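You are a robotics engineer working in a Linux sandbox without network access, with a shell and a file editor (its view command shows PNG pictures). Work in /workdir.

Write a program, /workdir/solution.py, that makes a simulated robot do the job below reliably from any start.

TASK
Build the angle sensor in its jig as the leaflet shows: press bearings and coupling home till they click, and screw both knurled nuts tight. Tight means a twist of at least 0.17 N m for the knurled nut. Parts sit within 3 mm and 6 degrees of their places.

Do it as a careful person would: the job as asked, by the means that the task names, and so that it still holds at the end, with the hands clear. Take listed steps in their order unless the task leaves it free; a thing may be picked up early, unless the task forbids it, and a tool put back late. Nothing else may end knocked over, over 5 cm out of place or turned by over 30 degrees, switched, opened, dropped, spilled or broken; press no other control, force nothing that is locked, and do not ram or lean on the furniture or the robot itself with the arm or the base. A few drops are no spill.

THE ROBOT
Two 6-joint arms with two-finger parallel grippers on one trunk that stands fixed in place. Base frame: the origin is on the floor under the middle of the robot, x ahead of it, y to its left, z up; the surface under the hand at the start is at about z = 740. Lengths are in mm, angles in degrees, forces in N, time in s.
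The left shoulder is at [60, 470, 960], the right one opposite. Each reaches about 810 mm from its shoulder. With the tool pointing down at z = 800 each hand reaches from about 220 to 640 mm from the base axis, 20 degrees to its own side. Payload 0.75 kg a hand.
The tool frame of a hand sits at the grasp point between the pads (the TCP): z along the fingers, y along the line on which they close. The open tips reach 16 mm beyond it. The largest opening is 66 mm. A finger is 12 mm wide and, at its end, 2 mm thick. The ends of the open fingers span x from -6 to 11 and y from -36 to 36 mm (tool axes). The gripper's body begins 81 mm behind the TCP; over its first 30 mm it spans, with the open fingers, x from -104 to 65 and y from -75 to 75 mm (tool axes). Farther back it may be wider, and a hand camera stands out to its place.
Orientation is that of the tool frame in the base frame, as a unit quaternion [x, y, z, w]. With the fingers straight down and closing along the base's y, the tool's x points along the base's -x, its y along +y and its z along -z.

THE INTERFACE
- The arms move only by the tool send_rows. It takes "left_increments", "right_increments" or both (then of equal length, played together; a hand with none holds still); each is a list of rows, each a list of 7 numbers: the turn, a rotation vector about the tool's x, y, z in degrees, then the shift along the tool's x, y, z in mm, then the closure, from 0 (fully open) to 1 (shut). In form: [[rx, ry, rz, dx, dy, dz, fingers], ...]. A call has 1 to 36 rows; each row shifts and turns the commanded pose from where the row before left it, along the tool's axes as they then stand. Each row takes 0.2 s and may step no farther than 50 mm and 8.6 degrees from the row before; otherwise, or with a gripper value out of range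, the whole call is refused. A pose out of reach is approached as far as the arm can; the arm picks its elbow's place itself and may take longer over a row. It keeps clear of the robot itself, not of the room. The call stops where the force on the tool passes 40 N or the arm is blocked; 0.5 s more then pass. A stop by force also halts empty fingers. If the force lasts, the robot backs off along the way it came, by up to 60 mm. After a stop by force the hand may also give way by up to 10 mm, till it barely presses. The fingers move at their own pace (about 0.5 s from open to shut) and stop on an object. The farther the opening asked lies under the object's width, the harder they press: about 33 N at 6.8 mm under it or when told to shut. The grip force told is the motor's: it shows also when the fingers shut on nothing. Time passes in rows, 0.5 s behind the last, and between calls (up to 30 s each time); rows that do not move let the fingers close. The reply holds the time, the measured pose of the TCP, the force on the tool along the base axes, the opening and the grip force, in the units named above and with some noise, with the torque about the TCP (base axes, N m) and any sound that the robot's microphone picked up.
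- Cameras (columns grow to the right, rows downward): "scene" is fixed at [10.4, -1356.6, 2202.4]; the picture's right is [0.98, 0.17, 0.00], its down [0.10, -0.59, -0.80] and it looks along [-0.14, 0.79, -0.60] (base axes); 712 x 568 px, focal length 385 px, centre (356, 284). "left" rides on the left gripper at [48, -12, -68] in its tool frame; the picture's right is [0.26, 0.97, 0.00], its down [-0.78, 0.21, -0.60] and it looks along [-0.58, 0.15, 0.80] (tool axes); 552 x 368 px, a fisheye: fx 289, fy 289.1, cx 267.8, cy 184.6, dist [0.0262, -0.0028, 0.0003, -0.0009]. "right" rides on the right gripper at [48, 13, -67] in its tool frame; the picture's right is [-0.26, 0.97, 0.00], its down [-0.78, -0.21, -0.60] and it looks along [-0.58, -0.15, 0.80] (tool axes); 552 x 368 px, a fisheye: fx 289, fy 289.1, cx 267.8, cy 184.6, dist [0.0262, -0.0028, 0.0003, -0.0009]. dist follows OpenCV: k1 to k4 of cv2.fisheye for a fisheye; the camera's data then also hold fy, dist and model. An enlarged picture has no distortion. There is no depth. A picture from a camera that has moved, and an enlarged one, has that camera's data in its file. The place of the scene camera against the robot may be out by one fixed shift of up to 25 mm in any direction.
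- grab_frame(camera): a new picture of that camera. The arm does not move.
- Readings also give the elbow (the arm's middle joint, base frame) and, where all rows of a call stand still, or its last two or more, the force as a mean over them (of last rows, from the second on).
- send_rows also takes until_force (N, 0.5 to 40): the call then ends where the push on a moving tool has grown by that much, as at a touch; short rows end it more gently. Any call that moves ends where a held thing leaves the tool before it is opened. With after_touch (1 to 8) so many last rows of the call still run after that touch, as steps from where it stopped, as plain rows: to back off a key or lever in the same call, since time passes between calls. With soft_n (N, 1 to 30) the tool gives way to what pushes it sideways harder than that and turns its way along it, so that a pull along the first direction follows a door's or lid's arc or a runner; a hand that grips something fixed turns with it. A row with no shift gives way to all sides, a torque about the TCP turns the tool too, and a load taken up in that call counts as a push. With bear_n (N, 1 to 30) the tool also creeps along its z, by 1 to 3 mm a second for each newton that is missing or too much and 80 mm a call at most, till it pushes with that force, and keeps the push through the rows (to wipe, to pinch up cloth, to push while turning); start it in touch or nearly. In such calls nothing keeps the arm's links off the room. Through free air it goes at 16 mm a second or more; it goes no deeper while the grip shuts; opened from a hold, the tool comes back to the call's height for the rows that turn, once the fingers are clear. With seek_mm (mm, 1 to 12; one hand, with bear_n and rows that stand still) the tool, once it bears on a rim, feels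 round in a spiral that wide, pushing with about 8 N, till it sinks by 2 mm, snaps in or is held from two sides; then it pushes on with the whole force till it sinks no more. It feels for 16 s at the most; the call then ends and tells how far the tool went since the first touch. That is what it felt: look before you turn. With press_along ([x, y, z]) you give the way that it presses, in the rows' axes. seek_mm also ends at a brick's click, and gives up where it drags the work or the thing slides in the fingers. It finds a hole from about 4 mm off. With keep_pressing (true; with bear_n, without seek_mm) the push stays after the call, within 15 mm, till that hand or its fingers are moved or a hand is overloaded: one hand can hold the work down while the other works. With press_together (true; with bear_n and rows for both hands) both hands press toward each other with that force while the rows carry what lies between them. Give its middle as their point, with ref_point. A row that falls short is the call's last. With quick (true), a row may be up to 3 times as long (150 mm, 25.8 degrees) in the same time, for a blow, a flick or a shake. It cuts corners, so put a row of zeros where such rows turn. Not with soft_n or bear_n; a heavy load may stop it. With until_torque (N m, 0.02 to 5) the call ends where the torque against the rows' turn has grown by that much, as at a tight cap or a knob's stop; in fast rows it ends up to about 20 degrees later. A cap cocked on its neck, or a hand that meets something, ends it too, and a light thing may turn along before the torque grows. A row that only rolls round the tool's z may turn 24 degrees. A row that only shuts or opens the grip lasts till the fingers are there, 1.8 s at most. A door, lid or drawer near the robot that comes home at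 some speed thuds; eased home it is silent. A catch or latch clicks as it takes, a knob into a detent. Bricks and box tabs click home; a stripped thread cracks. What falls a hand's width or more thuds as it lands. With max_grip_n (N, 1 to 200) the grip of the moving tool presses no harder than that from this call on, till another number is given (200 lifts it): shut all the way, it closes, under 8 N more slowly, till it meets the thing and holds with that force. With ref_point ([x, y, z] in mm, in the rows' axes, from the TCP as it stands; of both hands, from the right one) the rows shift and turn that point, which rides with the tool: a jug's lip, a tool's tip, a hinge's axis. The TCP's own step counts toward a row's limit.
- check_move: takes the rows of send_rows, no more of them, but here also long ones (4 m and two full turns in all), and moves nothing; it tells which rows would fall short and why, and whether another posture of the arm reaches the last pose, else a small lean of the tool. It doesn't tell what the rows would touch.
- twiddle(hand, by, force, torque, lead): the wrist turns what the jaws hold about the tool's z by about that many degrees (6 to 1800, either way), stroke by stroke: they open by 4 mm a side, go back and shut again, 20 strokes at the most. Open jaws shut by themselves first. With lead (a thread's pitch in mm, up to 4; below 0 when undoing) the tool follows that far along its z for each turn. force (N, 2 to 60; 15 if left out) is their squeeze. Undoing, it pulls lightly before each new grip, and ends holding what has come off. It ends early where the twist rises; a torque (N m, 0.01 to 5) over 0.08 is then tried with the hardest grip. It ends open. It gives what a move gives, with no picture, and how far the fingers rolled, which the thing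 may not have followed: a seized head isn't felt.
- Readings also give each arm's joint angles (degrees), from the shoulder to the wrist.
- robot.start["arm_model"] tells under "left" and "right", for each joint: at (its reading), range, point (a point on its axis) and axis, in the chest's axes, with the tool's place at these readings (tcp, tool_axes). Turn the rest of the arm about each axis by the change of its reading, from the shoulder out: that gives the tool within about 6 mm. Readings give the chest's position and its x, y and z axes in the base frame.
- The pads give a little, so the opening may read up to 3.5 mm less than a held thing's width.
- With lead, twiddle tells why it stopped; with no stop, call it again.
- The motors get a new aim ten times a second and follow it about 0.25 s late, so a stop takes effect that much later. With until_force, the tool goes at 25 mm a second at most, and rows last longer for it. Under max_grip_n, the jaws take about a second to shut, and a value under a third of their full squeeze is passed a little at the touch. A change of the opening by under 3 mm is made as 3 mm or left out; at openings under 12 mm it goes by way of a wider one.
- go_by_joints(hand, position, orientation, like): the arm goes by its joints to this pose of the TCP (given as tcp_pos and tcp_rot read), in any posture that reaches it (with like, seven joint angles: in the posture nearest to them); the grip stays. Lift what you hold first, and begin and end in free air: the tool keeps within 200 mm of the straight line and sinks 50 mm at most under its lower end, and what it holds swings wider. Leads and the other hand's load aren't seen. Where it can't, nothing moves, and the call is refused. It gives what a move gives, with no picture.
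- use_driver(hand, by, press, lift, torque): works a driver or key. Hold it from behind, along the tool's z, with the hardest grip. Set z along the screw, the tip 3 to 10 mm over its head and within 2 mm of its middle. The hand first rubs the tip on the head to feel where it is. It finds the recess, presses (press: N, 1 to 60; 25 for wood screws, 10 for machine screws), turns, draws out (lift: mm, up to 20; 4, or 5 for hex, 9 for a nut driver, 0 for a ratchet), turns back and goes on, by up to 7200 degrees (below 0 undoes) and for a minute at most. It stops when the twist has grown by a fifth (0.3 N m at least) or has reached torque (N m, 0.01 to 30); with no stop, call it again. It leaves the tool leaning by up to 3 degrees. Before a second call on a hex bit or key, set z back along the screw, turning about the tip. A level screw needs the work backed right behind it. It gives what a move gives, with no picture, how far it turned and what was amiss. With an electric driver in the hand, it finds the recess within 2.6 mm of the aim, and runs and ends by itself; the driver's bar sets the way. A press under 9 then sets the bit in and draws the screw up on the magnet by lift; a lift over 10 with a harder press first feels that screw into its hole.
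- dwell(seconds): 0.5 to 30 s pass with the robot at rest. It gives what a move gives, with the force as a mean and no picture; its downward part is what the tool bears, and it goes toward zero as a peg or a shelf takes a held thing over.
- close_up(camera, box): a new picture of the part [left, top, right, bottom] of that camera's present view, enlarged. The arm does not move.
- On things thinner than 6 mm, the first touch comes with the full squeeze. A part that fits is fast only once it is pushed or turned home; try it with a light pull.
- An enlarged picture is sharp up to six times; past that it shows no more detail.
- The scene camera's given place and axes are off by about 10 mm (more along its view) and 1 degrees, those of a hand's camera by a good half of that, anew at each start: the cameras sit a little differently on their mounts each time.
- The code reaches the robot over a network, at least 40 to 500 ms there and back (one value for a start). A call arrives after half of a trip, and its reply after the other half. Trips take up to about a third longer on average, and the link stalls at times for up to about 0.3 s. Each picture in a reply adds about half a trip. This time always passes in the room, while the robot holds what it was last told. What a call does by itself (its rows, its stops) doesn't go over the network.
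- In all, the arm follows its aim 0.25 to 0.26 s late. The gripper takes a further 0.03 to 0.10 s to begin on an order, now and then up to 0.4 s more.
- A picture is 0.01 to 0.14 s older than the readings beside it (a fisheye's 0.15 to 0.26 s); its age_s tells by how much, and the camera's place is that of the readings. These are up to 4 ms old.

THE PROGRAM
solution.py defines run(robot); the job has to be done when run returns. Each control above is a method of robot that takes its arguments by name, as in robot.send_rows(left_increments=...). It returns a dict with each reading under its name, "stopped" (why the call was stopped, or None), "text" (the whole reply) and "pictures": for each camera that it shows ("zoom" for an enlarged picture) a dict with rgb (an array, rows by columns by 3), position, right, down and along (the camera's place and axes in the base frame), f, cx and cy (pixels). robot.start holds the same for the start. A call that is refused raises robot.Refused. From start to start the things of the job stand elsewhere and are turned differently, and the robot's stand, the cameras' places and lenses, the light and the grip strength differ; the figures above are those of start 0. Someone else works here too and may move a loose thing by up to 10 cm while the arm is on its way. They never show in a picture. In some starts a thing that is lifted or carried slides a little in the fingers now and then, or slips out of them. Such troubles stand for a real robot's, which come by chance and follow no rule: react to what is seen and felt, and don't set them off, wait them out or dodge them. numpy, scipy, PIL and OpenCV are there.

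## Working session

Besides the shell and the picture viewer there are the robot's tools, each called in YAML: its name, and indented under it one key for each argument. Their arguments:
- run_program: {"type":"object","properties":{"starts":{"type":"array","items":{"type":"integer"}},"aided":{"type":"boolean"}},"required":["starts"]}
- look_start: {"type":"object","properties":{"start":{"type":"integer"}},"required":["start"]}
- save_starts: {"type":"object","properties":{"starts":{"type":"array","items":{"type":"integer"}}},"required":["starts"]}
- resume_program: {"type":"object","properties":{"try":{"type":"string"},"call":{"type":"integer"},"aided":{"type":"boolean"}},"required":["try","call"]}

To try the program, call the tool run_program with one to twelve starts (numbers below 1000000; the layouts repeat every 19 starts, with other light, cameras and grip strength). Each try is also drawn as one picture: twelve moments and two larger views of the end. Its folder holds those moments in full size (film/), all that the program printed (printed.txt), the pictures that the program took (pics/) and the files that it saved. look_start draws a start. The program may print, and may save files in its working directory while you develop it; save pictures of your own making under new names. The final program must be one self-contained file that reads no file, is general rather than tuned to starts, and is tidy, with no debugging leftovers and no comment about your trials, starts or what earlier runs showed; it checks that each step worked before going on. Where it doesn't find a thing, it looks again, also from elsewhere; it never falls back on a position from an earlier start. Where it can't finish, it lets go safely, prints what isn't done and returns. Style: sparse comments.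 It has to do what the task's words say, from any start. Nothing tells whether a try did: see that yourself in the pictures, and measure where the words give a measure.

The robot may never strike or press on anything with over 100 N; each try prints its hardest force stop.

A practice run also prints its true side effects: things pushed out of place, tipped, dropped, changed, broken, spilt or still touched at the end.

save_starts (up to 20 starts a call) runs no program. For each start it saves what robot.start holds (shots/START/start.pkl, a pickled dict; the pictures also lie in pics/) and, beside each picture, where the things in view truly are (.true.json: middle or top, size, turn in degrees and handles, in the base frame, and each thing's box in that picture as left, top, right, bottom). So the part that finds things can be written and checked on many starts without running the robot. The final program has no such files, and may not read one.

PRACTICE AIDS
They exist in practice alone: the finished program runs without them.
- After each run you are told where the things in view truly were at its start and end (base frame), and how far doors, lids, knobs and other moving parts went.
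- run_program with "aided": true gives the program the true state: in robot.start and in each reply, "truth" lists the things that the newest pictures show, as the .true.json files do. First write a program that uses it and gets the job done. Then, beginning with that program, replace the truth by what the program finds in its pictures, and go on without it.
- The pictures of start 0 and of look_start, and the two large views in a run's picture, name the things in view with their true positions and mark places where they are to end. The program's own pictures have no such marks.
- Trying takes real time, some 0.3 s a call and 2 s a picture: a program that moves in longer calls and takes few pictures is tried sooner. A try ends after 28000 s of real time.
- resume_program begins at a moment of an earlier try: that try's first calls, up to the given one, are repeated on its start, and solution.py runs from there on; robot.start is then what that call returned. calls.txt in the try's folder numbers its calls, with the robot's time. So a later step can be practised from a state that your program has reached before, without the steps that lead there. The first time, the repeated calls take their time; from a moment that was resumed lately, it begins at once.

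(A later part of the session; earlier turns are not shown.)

View /workdir/pics/all_left.png

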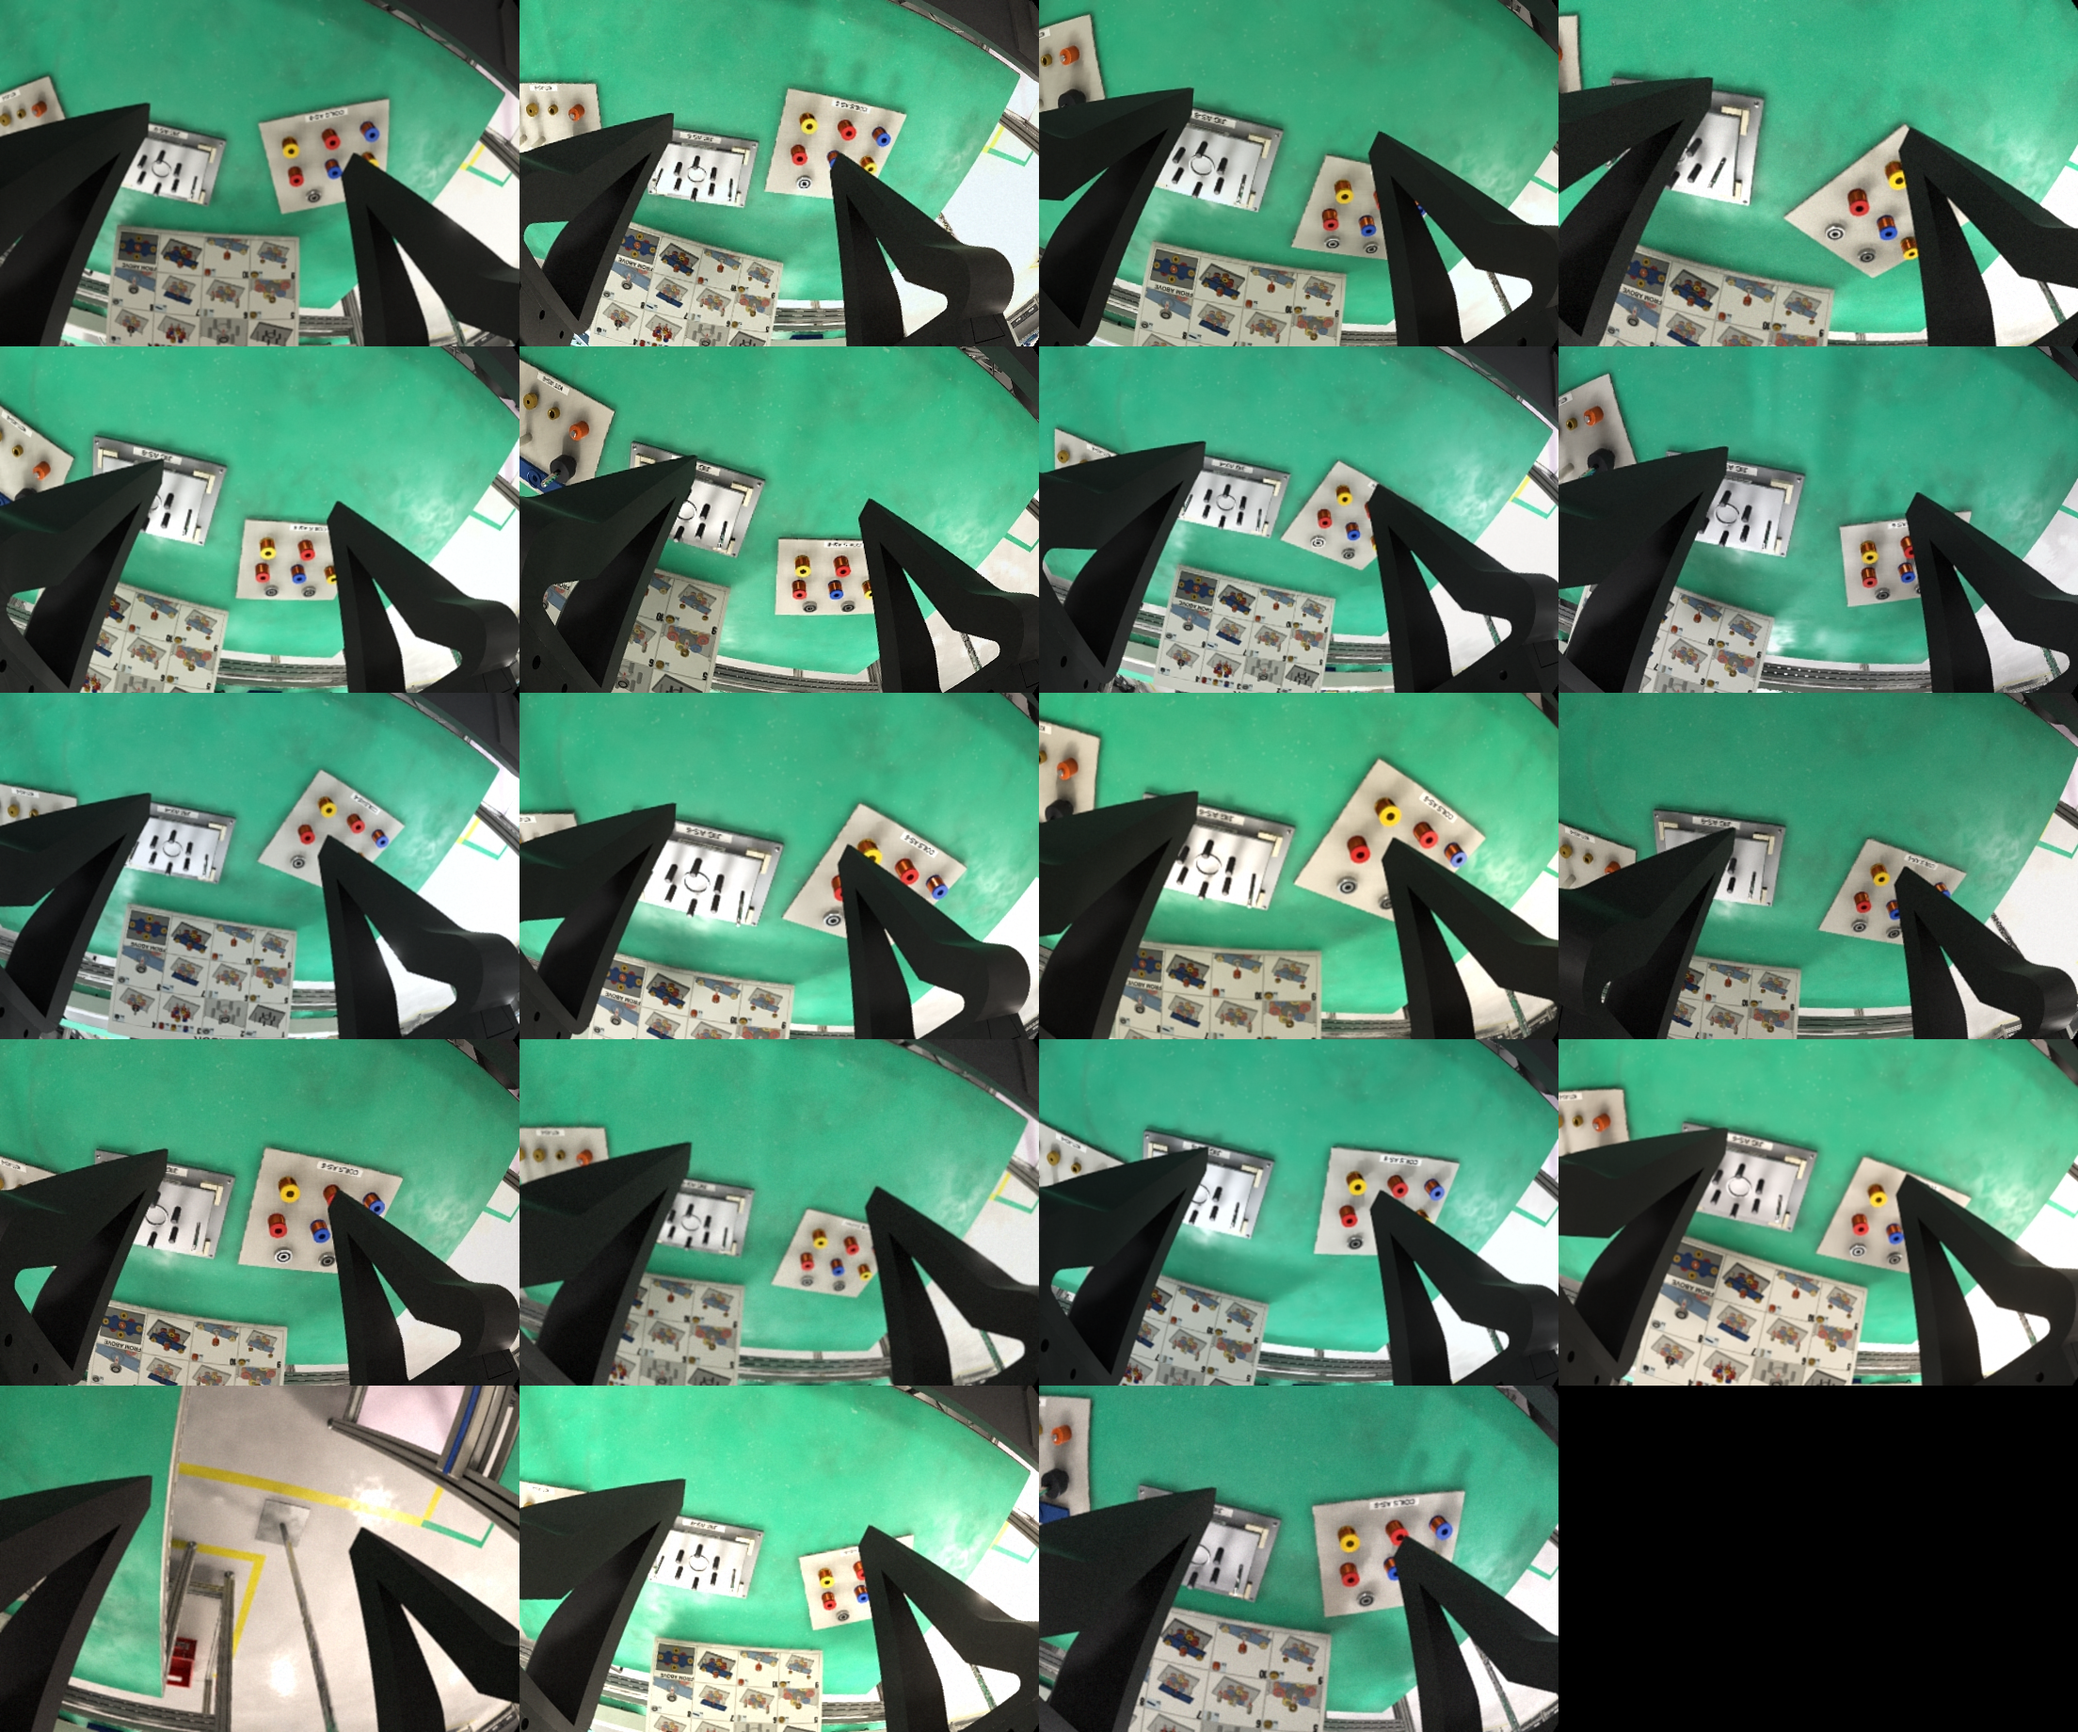

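View /workdir/pics/all_right.png

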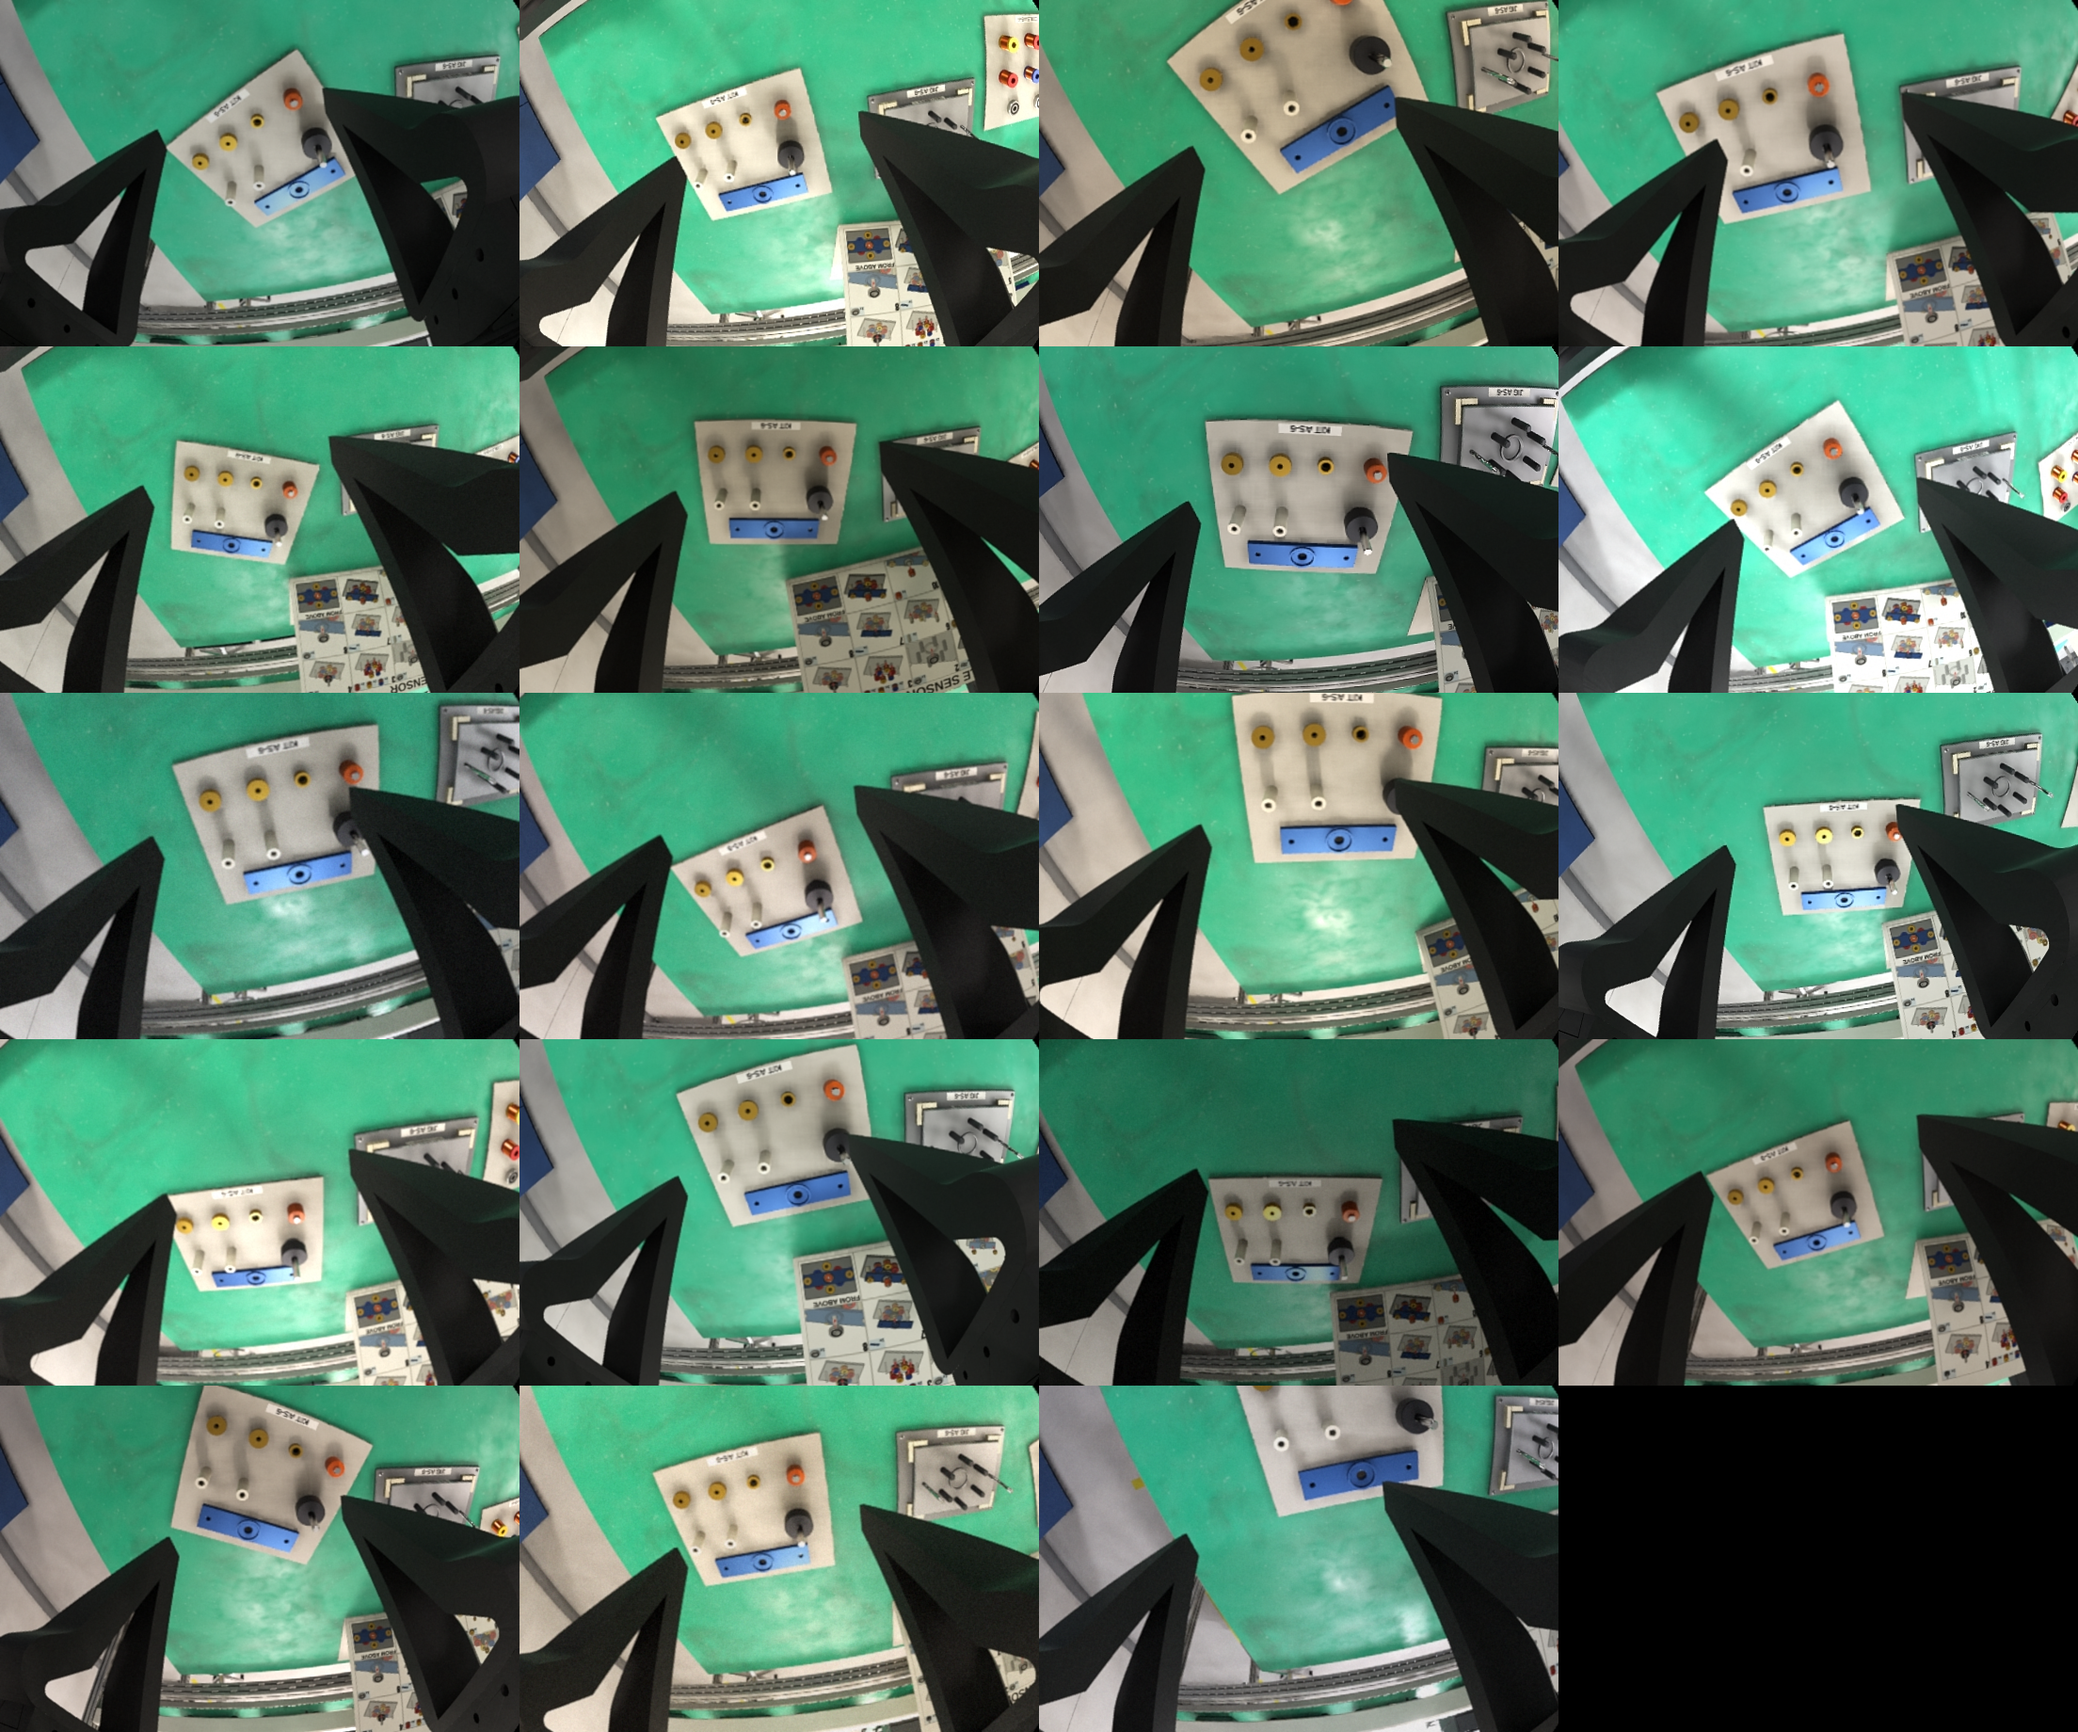

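```bash
cd /workdir; cat > solution.py <<'EOF'
import numpy as np, pickle
from scipy.spatial.transform import Rotation as Rot

def run(robot):
    print(robot.start.get('truth'))
    r = robot.send_rows(left_increments=[[0,0,0,0,-20,0,0]]*2+[[0,-6,0,0,0,0,0]]*4+[[0,0,0,0,0,0,0]]*3)
    print(r['text'], r.keys(), r['pictures'].keys())
    r = robot.grab_frame(camera='left')
    print(r['text'], r.keys())
    r = robot.close_up(camera='left', box=[130,100,350,320])
    print(r['text'], {k:(v if k!='rgb' else v.shape) for k,v in r['pictures']['zoom'].items()})
    r = robot.close_up(camera='scene', box=[520,280,640,390])
    print(r['text'], {k:(v if k!='rgb' else v.shape) for k,v in r['pictures']['zoom'].items()})
EOF
```

```text
(no output)
```

run_program:
  starts: [0]
  aided: true

```text
start 0: the program ran to its end; ended at 3 s after 4 calls; force stops 0; side effects: none; picture: runs/002_start0/film.png
truly, at the start (base frame, mm): red coil middle [402.0, 259.0, 759.0], turned -60.0 degrees; yellow coil middle [421.0, 349.0, 759.0], turned -60.0 degrees; blue coil middle [368.0, 318.0, 759.0], turned -60.0 degrees; red coil middle [490.0, 232.0, 759.0], turned -60.0 degrees; yellow coil middle [437.0, 201.0, 759.0], turned -60.0 degrees; blue coil middle [456.0, 291.0, 759.0], turned -60.0 degrees; sensor rotor middle [543.0, -230.0, 784.0], turned -68.0 degrees; brass collar middle [497.0, -303.0, 751.0], turned -68.0 degrees; bearing bridge middle [635.0, -268.0, 752.0], turned -68.0 degrees; white pillar middle [581.0, -323.0, 767.0], turned -68.0 degrees; white pillar middle [602.0, -373.0, 767.0], turned -68.0 degrees; knurled nut middle [517.0, -351.0, 753.0], turned -68.0 degrees; ball bearing middle [531.0, 289.0, 750.0], turned -60.0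 degrees; knurled nut middle [539.0, -403.0, 753.0], turned -68.0 degrees; shaft coupling middle [475.0, -249.0, 759.0], turned -68.0 degrees; rotor parts holder middle [565.0, -297.0, 748.0], turned -68.0 degrees
truly, at the end (base frame, mm): red coil middle [402.0, 259.0, 759.0], turned -60.0 degrees; yellow coil middle [421.0, 349.0, 759.0], turned -60.0 degrees; blue coil middle [368.0, 318.0, 759.0], turned -60.0 degrees; red coil middle [490.0, 232.0, 759.0], turned -60.0 degrees; yellow coil middle [437.0, 201.0, 759.0], turned -60.0 degrees; blue coil middle [456.0, 291.0, 759.0], turned -60.0 degrees; sensor rotor middle [543.0, -230.0, 784.0], turned -68.0 degrees; brass collar middle [497.0, -303.0, 751.0], turned -68.0 degrees; bearing bridge middle [635.0, -268.0, 752.0], turned -68.0 degrees; white pillar middle [581.0, -323.0, 767.0], turned -68.0 degrees; white pillar middle [602.0, -373.0, 767.0], turned -68.0 degrees; ball bearing middle [491.0, 357.0, 750.0], turned -60.0 degrees; knurled nut middle [517.0, -351.0, 753.0], turned -68.0 degrees; ball bearing middle [531.0, 289.0, 750.0], turned -60.0 degrees; knurled nut middle [539.0, -403.0, 753.0], turned -68.0 degrees; shaft coupling middle [475.0, -249.0, 759.0], turned -68.0 degrees
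.0, 9.0], 'yaw': -60.0, 'tilt': 0, 'foot_top_z': [746.0, 755.0]}, {'name': 'knurled nut', 'centre': [539.0, -403.0, 753.0], 'size': [25.0, 25.0, 14.0], 'yaw': -68.0, 'tilt': 0, 'foot_top_z': [746.0, 760.0]}, {'name': 'shaft coupling', 'centre': [475.0, -249.0, 759.0], 'size': [24.0, 24.0, 26.0], 'yaw': -68.0, 'tilt': 0, 'foot_top_z': [746.0, 772.0]}, {'name': 'rotor parts holder', 'centre': [565.0, -297.0, 748.0], 'size': [240.0, 230.0, 16.0], 'yaw': -68.0, 'tilt': 0, 'foot_top_z': [740.0, 756.0]}]
clock: 2.4
left_tcp_pos: [278.6, 40.3, 1064.5]
left_tcp_rot: [0.004, 0.979, 0.017, 0.201]
left_contact_force: [3.4, -6.0, 1.8]
left_mean force: [2.3, -6.69, 2.36]
left_torque: [0.1, 0.1, 0.03]
left_grip_width: 65.9
left_gripper_force: 0.1
left_joint angles: [72.2, 20.1, 0.0, 64.7, -22.6, 89.7, 70.8]
left_elbow: [108.8, 317.9, 1220.8]
right_tcp_pos: [378.7, -280.1, 1010.3]
right_tcp_rot: [0.0, 1.0, -0.003, -0.004]
right_contact_force: [0.6, 0.4, 0.7]
right_mean force: [0.56, 0.51, 0.44]
right_torque: [-0.05, 0.02, 0.0]
right_grip_width: 65.9
right_gripper_force: 0.0
right_joint angles: [30.8, 3.3, 0.0, 95.6, 0.0, 81.8, 30.7]
right_elbow: [126.1, -431.1, 1256.0]
left joints allow a turn about the tool's z of: [240.0, -100.0]
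chest position: [-0.0, -0.1, 960.0]
chest axes: [[1.0, 0.0, 0.0], [0.0, 1.0, 0.0], [0.0, 0.0, 1.0]] dict_keys(['stopped', 'text', 'clock', 'left_tcp_pos', 'left_tcp_rot', 'left_contact_force', 'left_mean force', 'left_torque', 'left_grip_width', 'left_gripper_force', 'left_joint angles', 'left_elbow', 'right_tcp_pos', 'right_tcp_rot', 'right_contact_force', 'right_mean force', 'right_torque', 'right_grip_width', 'right_gripper_force', 'right_joint angles', 'right_elbow', "left joints allow a turn about the tool's z of", 'chest position', 'chest axes', 'truth', 'pictures']) dict_keys([])
taken dict_keys(['stopped', 'text', 'taken', 'truth', 'pictures'])
2.20 times; it has an f, cx and cy of its own {'position': array([ 208.1,   26.1, 1108.1]), 'right': array([-0.2349,  0.9697, -0.0668]), 'down': array([0.4791, 0.1753, 0.86  ]), 'along': array([ 0.8457,  0.17  , -0.5058]), 'f': 634.9, 'cx': 352.4, 'cy': 205.8, 'age_s': 0.228, 'rgb': (552, 552, 3)}
5.16 times; it has an f, cx and cy of its own {'position': array([   10.4, -1356.6,  2202.4]), 'right': array([0.9849, 0.1732, 0.    ]), 'down': array([ 0.1042, -0.5922, -0.799 ]), 'along': array([-0.1384,  0.7869, -0.6013]), 'f': 1988.3, 'cx': -800.7, 'cy': 20.7, 'age_s': 0.038, 'rgb': (568, 712, 3)}
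```

```bash
cd /workdir; ls -R runs | head -40; cat runs/002_start0/calls.txt; python3 -c "
from PIL import Image
import glob
fs=sorted(glob.glob('runs/002_start0/pics/*zoom*.png')); print(fs)
W=Image.new('RGB',(552*2+712,1104))
W.paste(Image.open(fs[0]).rotate(180).resize((1104,1104),Image.LANCZOS),(0,0)); W.paste(Image.open(fs[1]),(1104,0)); W.save('pics/a.png')"
```

```text
runs:
002_start0

runs/002_start0:
calls.txt
film
film.png
pics
printed.txt
solution.py

runs/002_start0/film:
00_0s.png
01_0s.png
02_0s.png
03_0s.png
04_0s.png
05_0s.png
06_3s.png
07_3s.png
08_3s.png
09_3s.png
10_3s.png
11_3s.png

runs/002_start0/pics:
000_left.json
000_left.png
000_right.json
000_right.png
000_scene.json
000_scene.png
002_left.json
002_left.png
003_zoom.json
003_zoom.png
004_zoom.json
004_zoom.png
1 2.4 s send_rows
2 2.6 s grab_frame
3 2.8 s close_up
4 2.9 s close_up
['runs/002_start0/pics/003_zoom.png', 'runs/002_start0/pics/004_zoom.png']
```

View /workdir/pics/a.png

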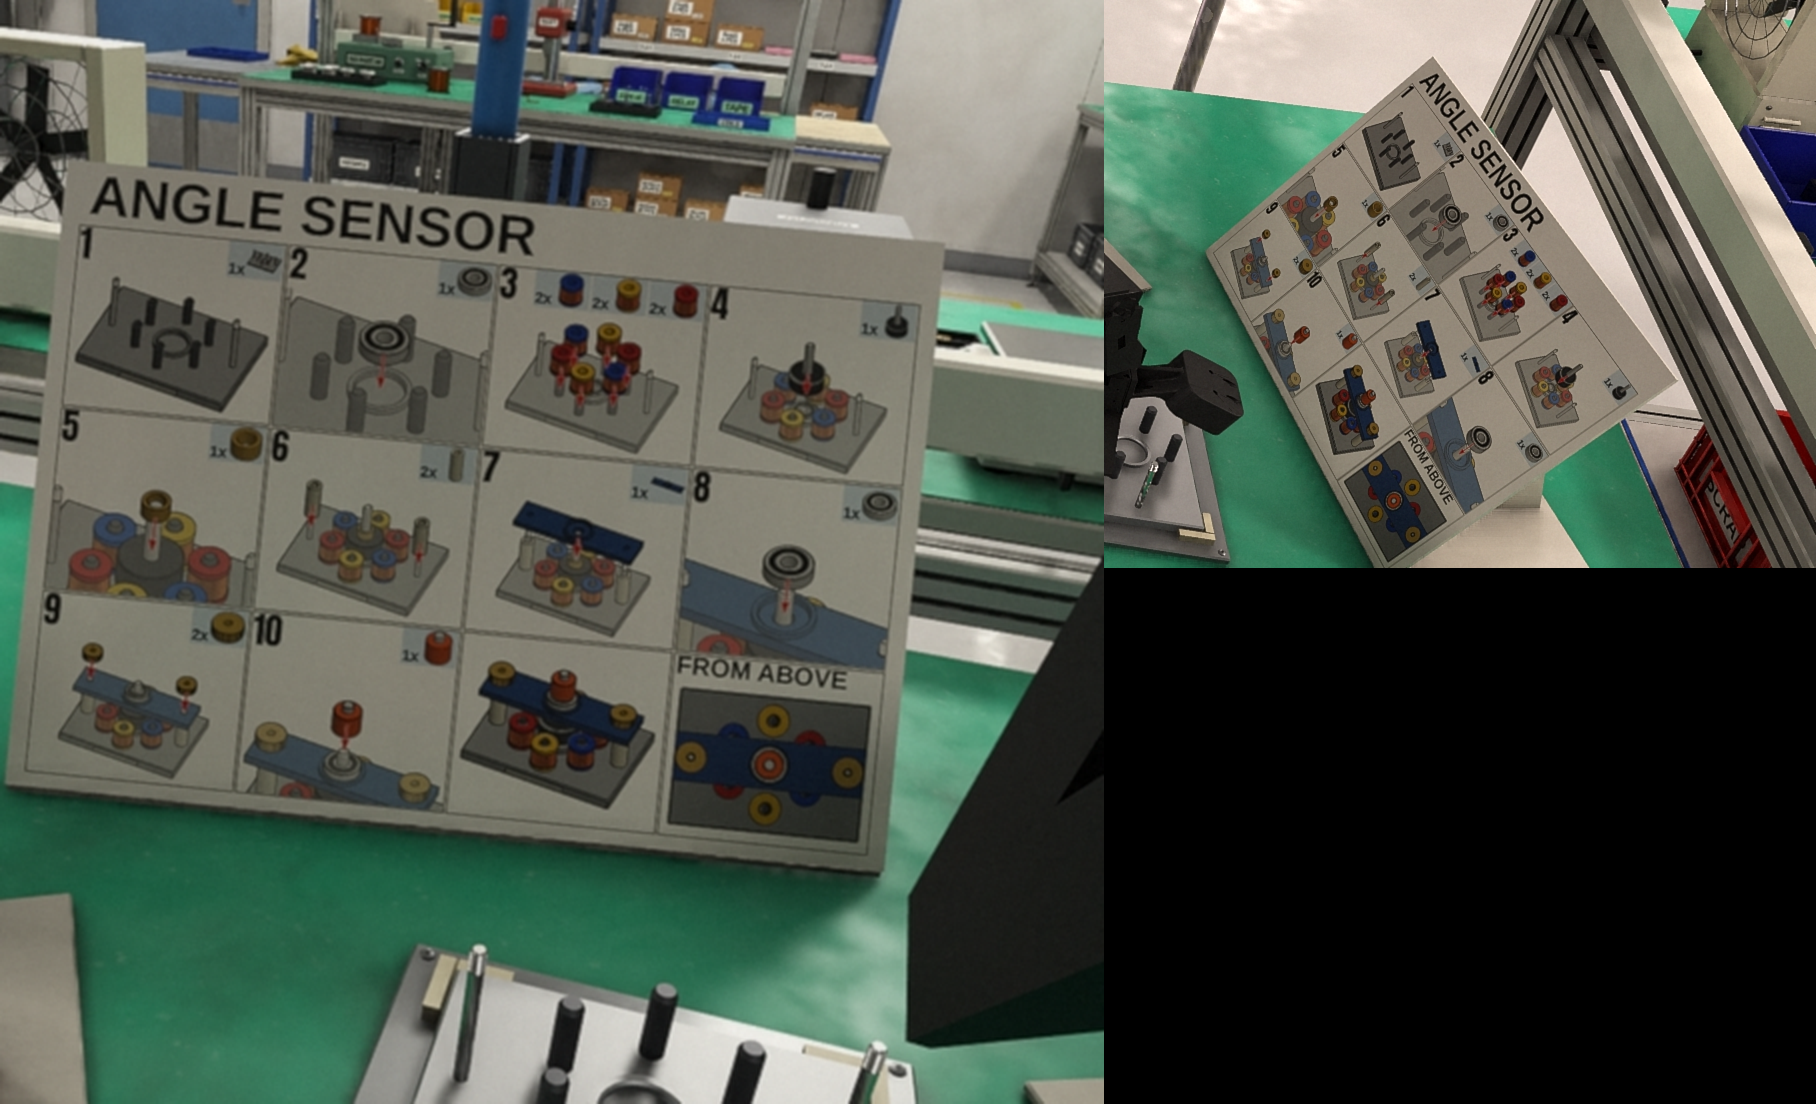

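```bash
cd /workdir; python3 -c "
import json,pickle,numpy as np
for s in range(19):
    T={}
    for c in ['scene','left','right']:
        for x in json.load(open(f'shots/{s}/pics/000_{c}.true.json'))['things']:
            T[(x['name'],tuple(x['centre']))]=x
    for k,x in T.items():
        if k[0] in('stator plate','coil holder'): print(s,{a:b for a,b in x.items() if a!='box'})
for s in range(19):
    d=pickle.load(open(f'shots/{s}/start.pkl','rb'))
    t=json.load(open(f'shots/{s}/pics/000_scene.true.json'))['things']
    p=d['pictures']
    o=[]
    for h in ('left','right'):
        from scipy.spatial.transform import Rotation as R
        r=R.from_quat(d[h+'_tcp_rot']); c=p[h]
        o+= [np.round(r.inv().apply(c['position']-d[h+'_tcp_pos']),1), np.round(r.inv().apply(c['along']),3),c['f'],c['cx'],c['cy']]
    print(s,*o, d['arm_model']['left']['point'][1])
    print('     ',[(x['name'],x['centre'][:2],x['yaw']) for x in t if x['name'] in ('brass collar','bearing bridge')], p['scene']['position'],p['scene']['f'])
"
```

```text
8 {'name': 'stator plate', 'centre': [540.0, 0.0, 784.0], 'size': [156.0, 112.0, 71.0], 'yaw': -90.0, 'tilt': 0, 'foot_top_z': [748.0, 819.0]}
8 {'name': 'coil holder', 'centre': [466.0, 291.0, 743.0], 'size': [220.0, 210.0, 6.0], 'yaw': -103.0, 'tilt': 0, 'foot_top_z': [740.0, 746.0]}
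10 {'name': 'stator plate', 'centre': [540.0, 0.0, 784.0], 'size': [156.0, 112.0, 71.0], 'yaw': -90.0, 'tilt': 0, 'foot_top_z': [748.0, 819.0]}
14 {'name': 'stator plate', 'centre': [540.0, 0.0, 784.0], 'size': [156.0, 112.0, 71.0], 'yaw': -90.0, 'tilt': 0, 'foot_top_z': [748.0, 819.0]}
15 {'name': 'stator plate', 'centre': [540.0, 0.0, 784.0], 'size': [156.0, 112.0, 71.0], 'yaw': -90.0, 'tilt': 0, 'foot_top_z': [748.0, 819.0]}
16 {'name': 'stator plate', 'centre': [540.0, 0.0, 784.0], 'size': [156.0, 112.0, 71.0], 'yaw': -90.0, 'tilt': 0, 'foot_top_z': [748.0, 819.0]}
18 {'name': 'stator plate', 'centre': [540.0, 0.0, 784.0], 'size': [156.0, 112.0, 71.0], 'yaw': -90.0, 'tilt': 0, 'foot_top_z': [748.0, 819.0]}
0 [ 47.5 -12.7 -67.9] [-0.577  0.151  0.802] 289.0 267.8 184.6 [ 48.6  13.3 -66.9] [-0.575 -0.153  0.803] 289.0 267.8 184.6 [60.0, 470.0, 0.0]
      [('brass collar', [497.0, -303.0], -68.0), ('bearing bridge', [635.0, -268.0], -68.0)] [   10.4 -1356.6  2202.4] 385.1
1 [ 47.9 -12.5 -68.2] [-0.577  0.155  0.802] 289.0 267.8 184.6 [ 46.5  12.4 -67.3] [-0.576 -0.152  0.803] 289.0 267.8 184.6 [60.0, 470.0, 0.0]
      [('brass collar', [451.0, -288.0], -88.0), ('bearing bridge', [591.0, -302.0], -88.0)] [-1283.2  4582.8  1815.7] 256.8
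2 [ 47.5 -12.4 -68.2] [-0.577  0.152  0.803] 289.0 267.8 184.6 [ 48.   11.9 -67.3] [-0.577 -0.154  0.802] 289.0 267.8 184.6 [60.0, 470.0, 0.0]
      [('brass collar', [430.0, -283.0], -76.0), ('bearing bridge', [570.0, -268.0], -76.0)] [ -89.7   10.3 1494.4] 295.8
3 [ 47.8 -12.3 -67.9] [-0.576  0.153  0.803] 289.0 267.8 184.6 [ 48.1  12.1 -67.5] [-0.576 -0.153  0.803] 289.0 267.8 184.6 [60.0, 470.0, 0.0]
      [('brass collar', [433.0, -257.0], -90.0), ('bearing bridge', [572.0, -278.0], -90.0)] [-1175.4 -1797.7  2213.8] 326.4
4 [ 47.3 -12.8 -67.8] [-0.577  0.152  0.803] 289.0 267.8 184.6 [ 46.6  12.3 -67.4] [-0.577 -0.155  0.802] 289.0 267.8 184.6 [60.0, 470.0, 0.0]
      [('brass collar', [511.0, -246.0], -114.0), ('bearing bridge', [631.0, -320.0], -114.0)] [ -361.3 -1650.9  2044.7] 342.9
5 [ 47.6 -12.6 -68.2] [-0.577  0.154  0.802] 289.0 267.8 184.6 [ 47.3  13.3 -67.4] [-0.579 -0.153  0.801] 289.0 267.8 184.6 [60.0, 470.0, 0.0]
      [('brass collar', [446.0, -242.0], -105.0), ('bearing bridge', [576.0, -298.0], -105.0)] [-2648.4  4319.5  2194. ] 270.0
6 [ 47.3 -12.6 -68.1] [-0.575  0.154  0.804] 289.0 267.8 184.6 [ 47.3  12.1 -67.5] [-0.575 -0.151  0.804] 289.0 267.8 184.6 [60.0, 470.0, 0.0]
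      [('brass collar', [538.0, -245.0], -103.0), ('bearing bridge', [669.0, -297.0], -103.0)] [ -336.8 -1688.5  1797.8] 340.6
7 [ 47.7 -12.7 -68. ] [-0.577  0.154  0.802] 289.0 267.8 184.6 [ 46.4  12.6 -67.2] [-0.577 -0.152  0.802] 289.0 267.8 184.6 [60.0, 470.0, 0.0]
      [('brass collar', [433.0, -275.0], -73.0), ('bearing bridge', [573.0, -252.0], -73.0)] [-4167.6  -582.8  2053.6] 301.0
8 [ 47.3 -12.5 -68.2] [-0.576  0.151  0.803] 289.0 267.8 184.6 [ 47.2  13.5 -67.1] [-0.577 -0.154  0.802] 289.0 267.8 184.6 [60.0, 470.0, 0.0]
      [('brass collar', [524.0, -293.0], -92.0), ('bearing bridge', [663.0, -318.0], -92.0)] [-1336.8  4854.5  2185.6] 328.4
9 [ 47.8 -12.7 -68.1] [-0.578  0.153  0.801] 289.0 267.8 184.6 [ 47.3  13.4 -67.4] [-0.578 -0.152  0.802] 289.0 267.8 184.6 [60.0, 470.0, 0.0]
      [('brass collar', [549.0, -284.0], -80.0), ('bearing bridge', [691.0, -279.0], -80.0)] [-1894.6  4482.1  2266.8] 255.7
10 [ 47.5 -12.6 -68.2] [-0.577  0.153  0.802] 289.0 267.8 184.6 [ 46.7  12.5 -67.4] [-0.576 -0.154  0.803] 289.0 267.8 184.6 [60.0, 470.0, 0.0]
      [('brass collar', [432.0, -273.0], -99.0), ('bearing bridge', [567.0, -314.0], -99.0)] [ -816.6 -1844.5  1759.9] 324.9
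11 [ 47.5 -13.1 -67.6] [-0.579  0.154  0.801] 289.0 267.8 184.6 [ 47.1  13.  -67.2] [-0.579 -0.152  0.801] 289.0 267.8 184.6 [60.0, 470.0, 0.0]
      [('brass collar', [568.0, -248.0], -102.0), ('bearing bridge', [701.0, -296.0], -102.0)] [ -279.3 -1687.2  1787.2] 342.9
12 [ 47.2 -12.5 -68.1] [-0.578  0.152  0.802] 289.0 267.8 184.6 [ 48.5  12.8 -67.3] [-0.578 -0.152  0.802] 289.0 267.8 184.6 [60.0, 470.0, 0.0]
      [('brass collar', [555.0, -252.0], -96.0), ('bearing bridge', [692.0, -286.0], -96.0)] [ -603.6 -1754.8  1982.1] 328.4
13 [ 47.5 -12.7 -67.8] [-0.579  0.155  0.801] 289.0 267.8 184.6 [ 47.4  13.6 -67.2] [-0.577 -0.149  0.803] 289.0 267.8 184.6 [60.0, 470.0, 0.0]
      [('brass collar', [449.0, -256.0], -86.0), ('bearing bridge', [590.0, -267.0], -86.0)] [ -162.6 -1523.5  1970.9] 352.2
14 [ 47.5 -12.7 -68. ] [-0.575  0.154  0.804] 289.0 267.8 184.6 [ 48.1  12.  -67. ] [-0.576 -0.152  0.803] 289.0 267.8 184.6 [60.0, 470.0, 0.0]
      [('brass collar', [555.0, -234.0], -103.0), ('bearing bridge', [687.0, -284.0], -103.0)] [ -826.9 -1764.   2087.4] 311.1
15 [ 47.4 -12.8 -68. ] [-0.576  0.153  0.803] 289.0 267.8 184.6 [ 46.8  12.6 -67.7] [-0.576 -0.155  0.802] 289.0 267.8 184.6 [60.0, 470.0, 0.0]
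      [('brass collar', [486.0, -297.0], -84.0), ('bearing bridge', [628.0, -302.0], -84.0)] [-1445.4  4866.7  2100.3] 326.5
16 [ 47.7 -12.7 -67.9] [-0.578  0.152  0.802] 289.0 267.8 184.6 [ 47.8  13.3 -67.7] [-0.577 -0.155  0.802] 289.0 267.8 184.6 [60.0, 470.0, 0.0]
      [('brass collar', [423.0, -217.0], -118.0), ('bearing bridge', [537.0, -301.0], -118.0)] [-3951.9  5822.6  2308. ] 780.3
17 [ 47.5 -12.5 -68.2] [-0.576  0.154  0.803] 289.0 267.8 184.6 [ 46.8  11.7 -66.9] [-0.577 -0.152  0.802] 289.0 267.8 184.6 [60.0, 470.0, 0.0]
      [('brass collar', [494.0, -307.0], -91.0), ('bearing bridge', [634.0, -330.0], -91.0)] [ -88.9    4.3 1495.1] 347.8
18 [ 47.9 -12.5 -68.1] [-0.579  0.154  0.801] 289.0 267.8 184.6 [ 46.4  12.  -67.4] [-0.577 -0.153  0.802] 289.0 267.8 184.6 [60.0, 470.0, 0.0]
      [('brass collar', [406.0, -286.0], -90.0), ('bearing bridge', [546.0, -307.0], -90.0)] [-3891.6  5874.1  2090. ] 780.3
```

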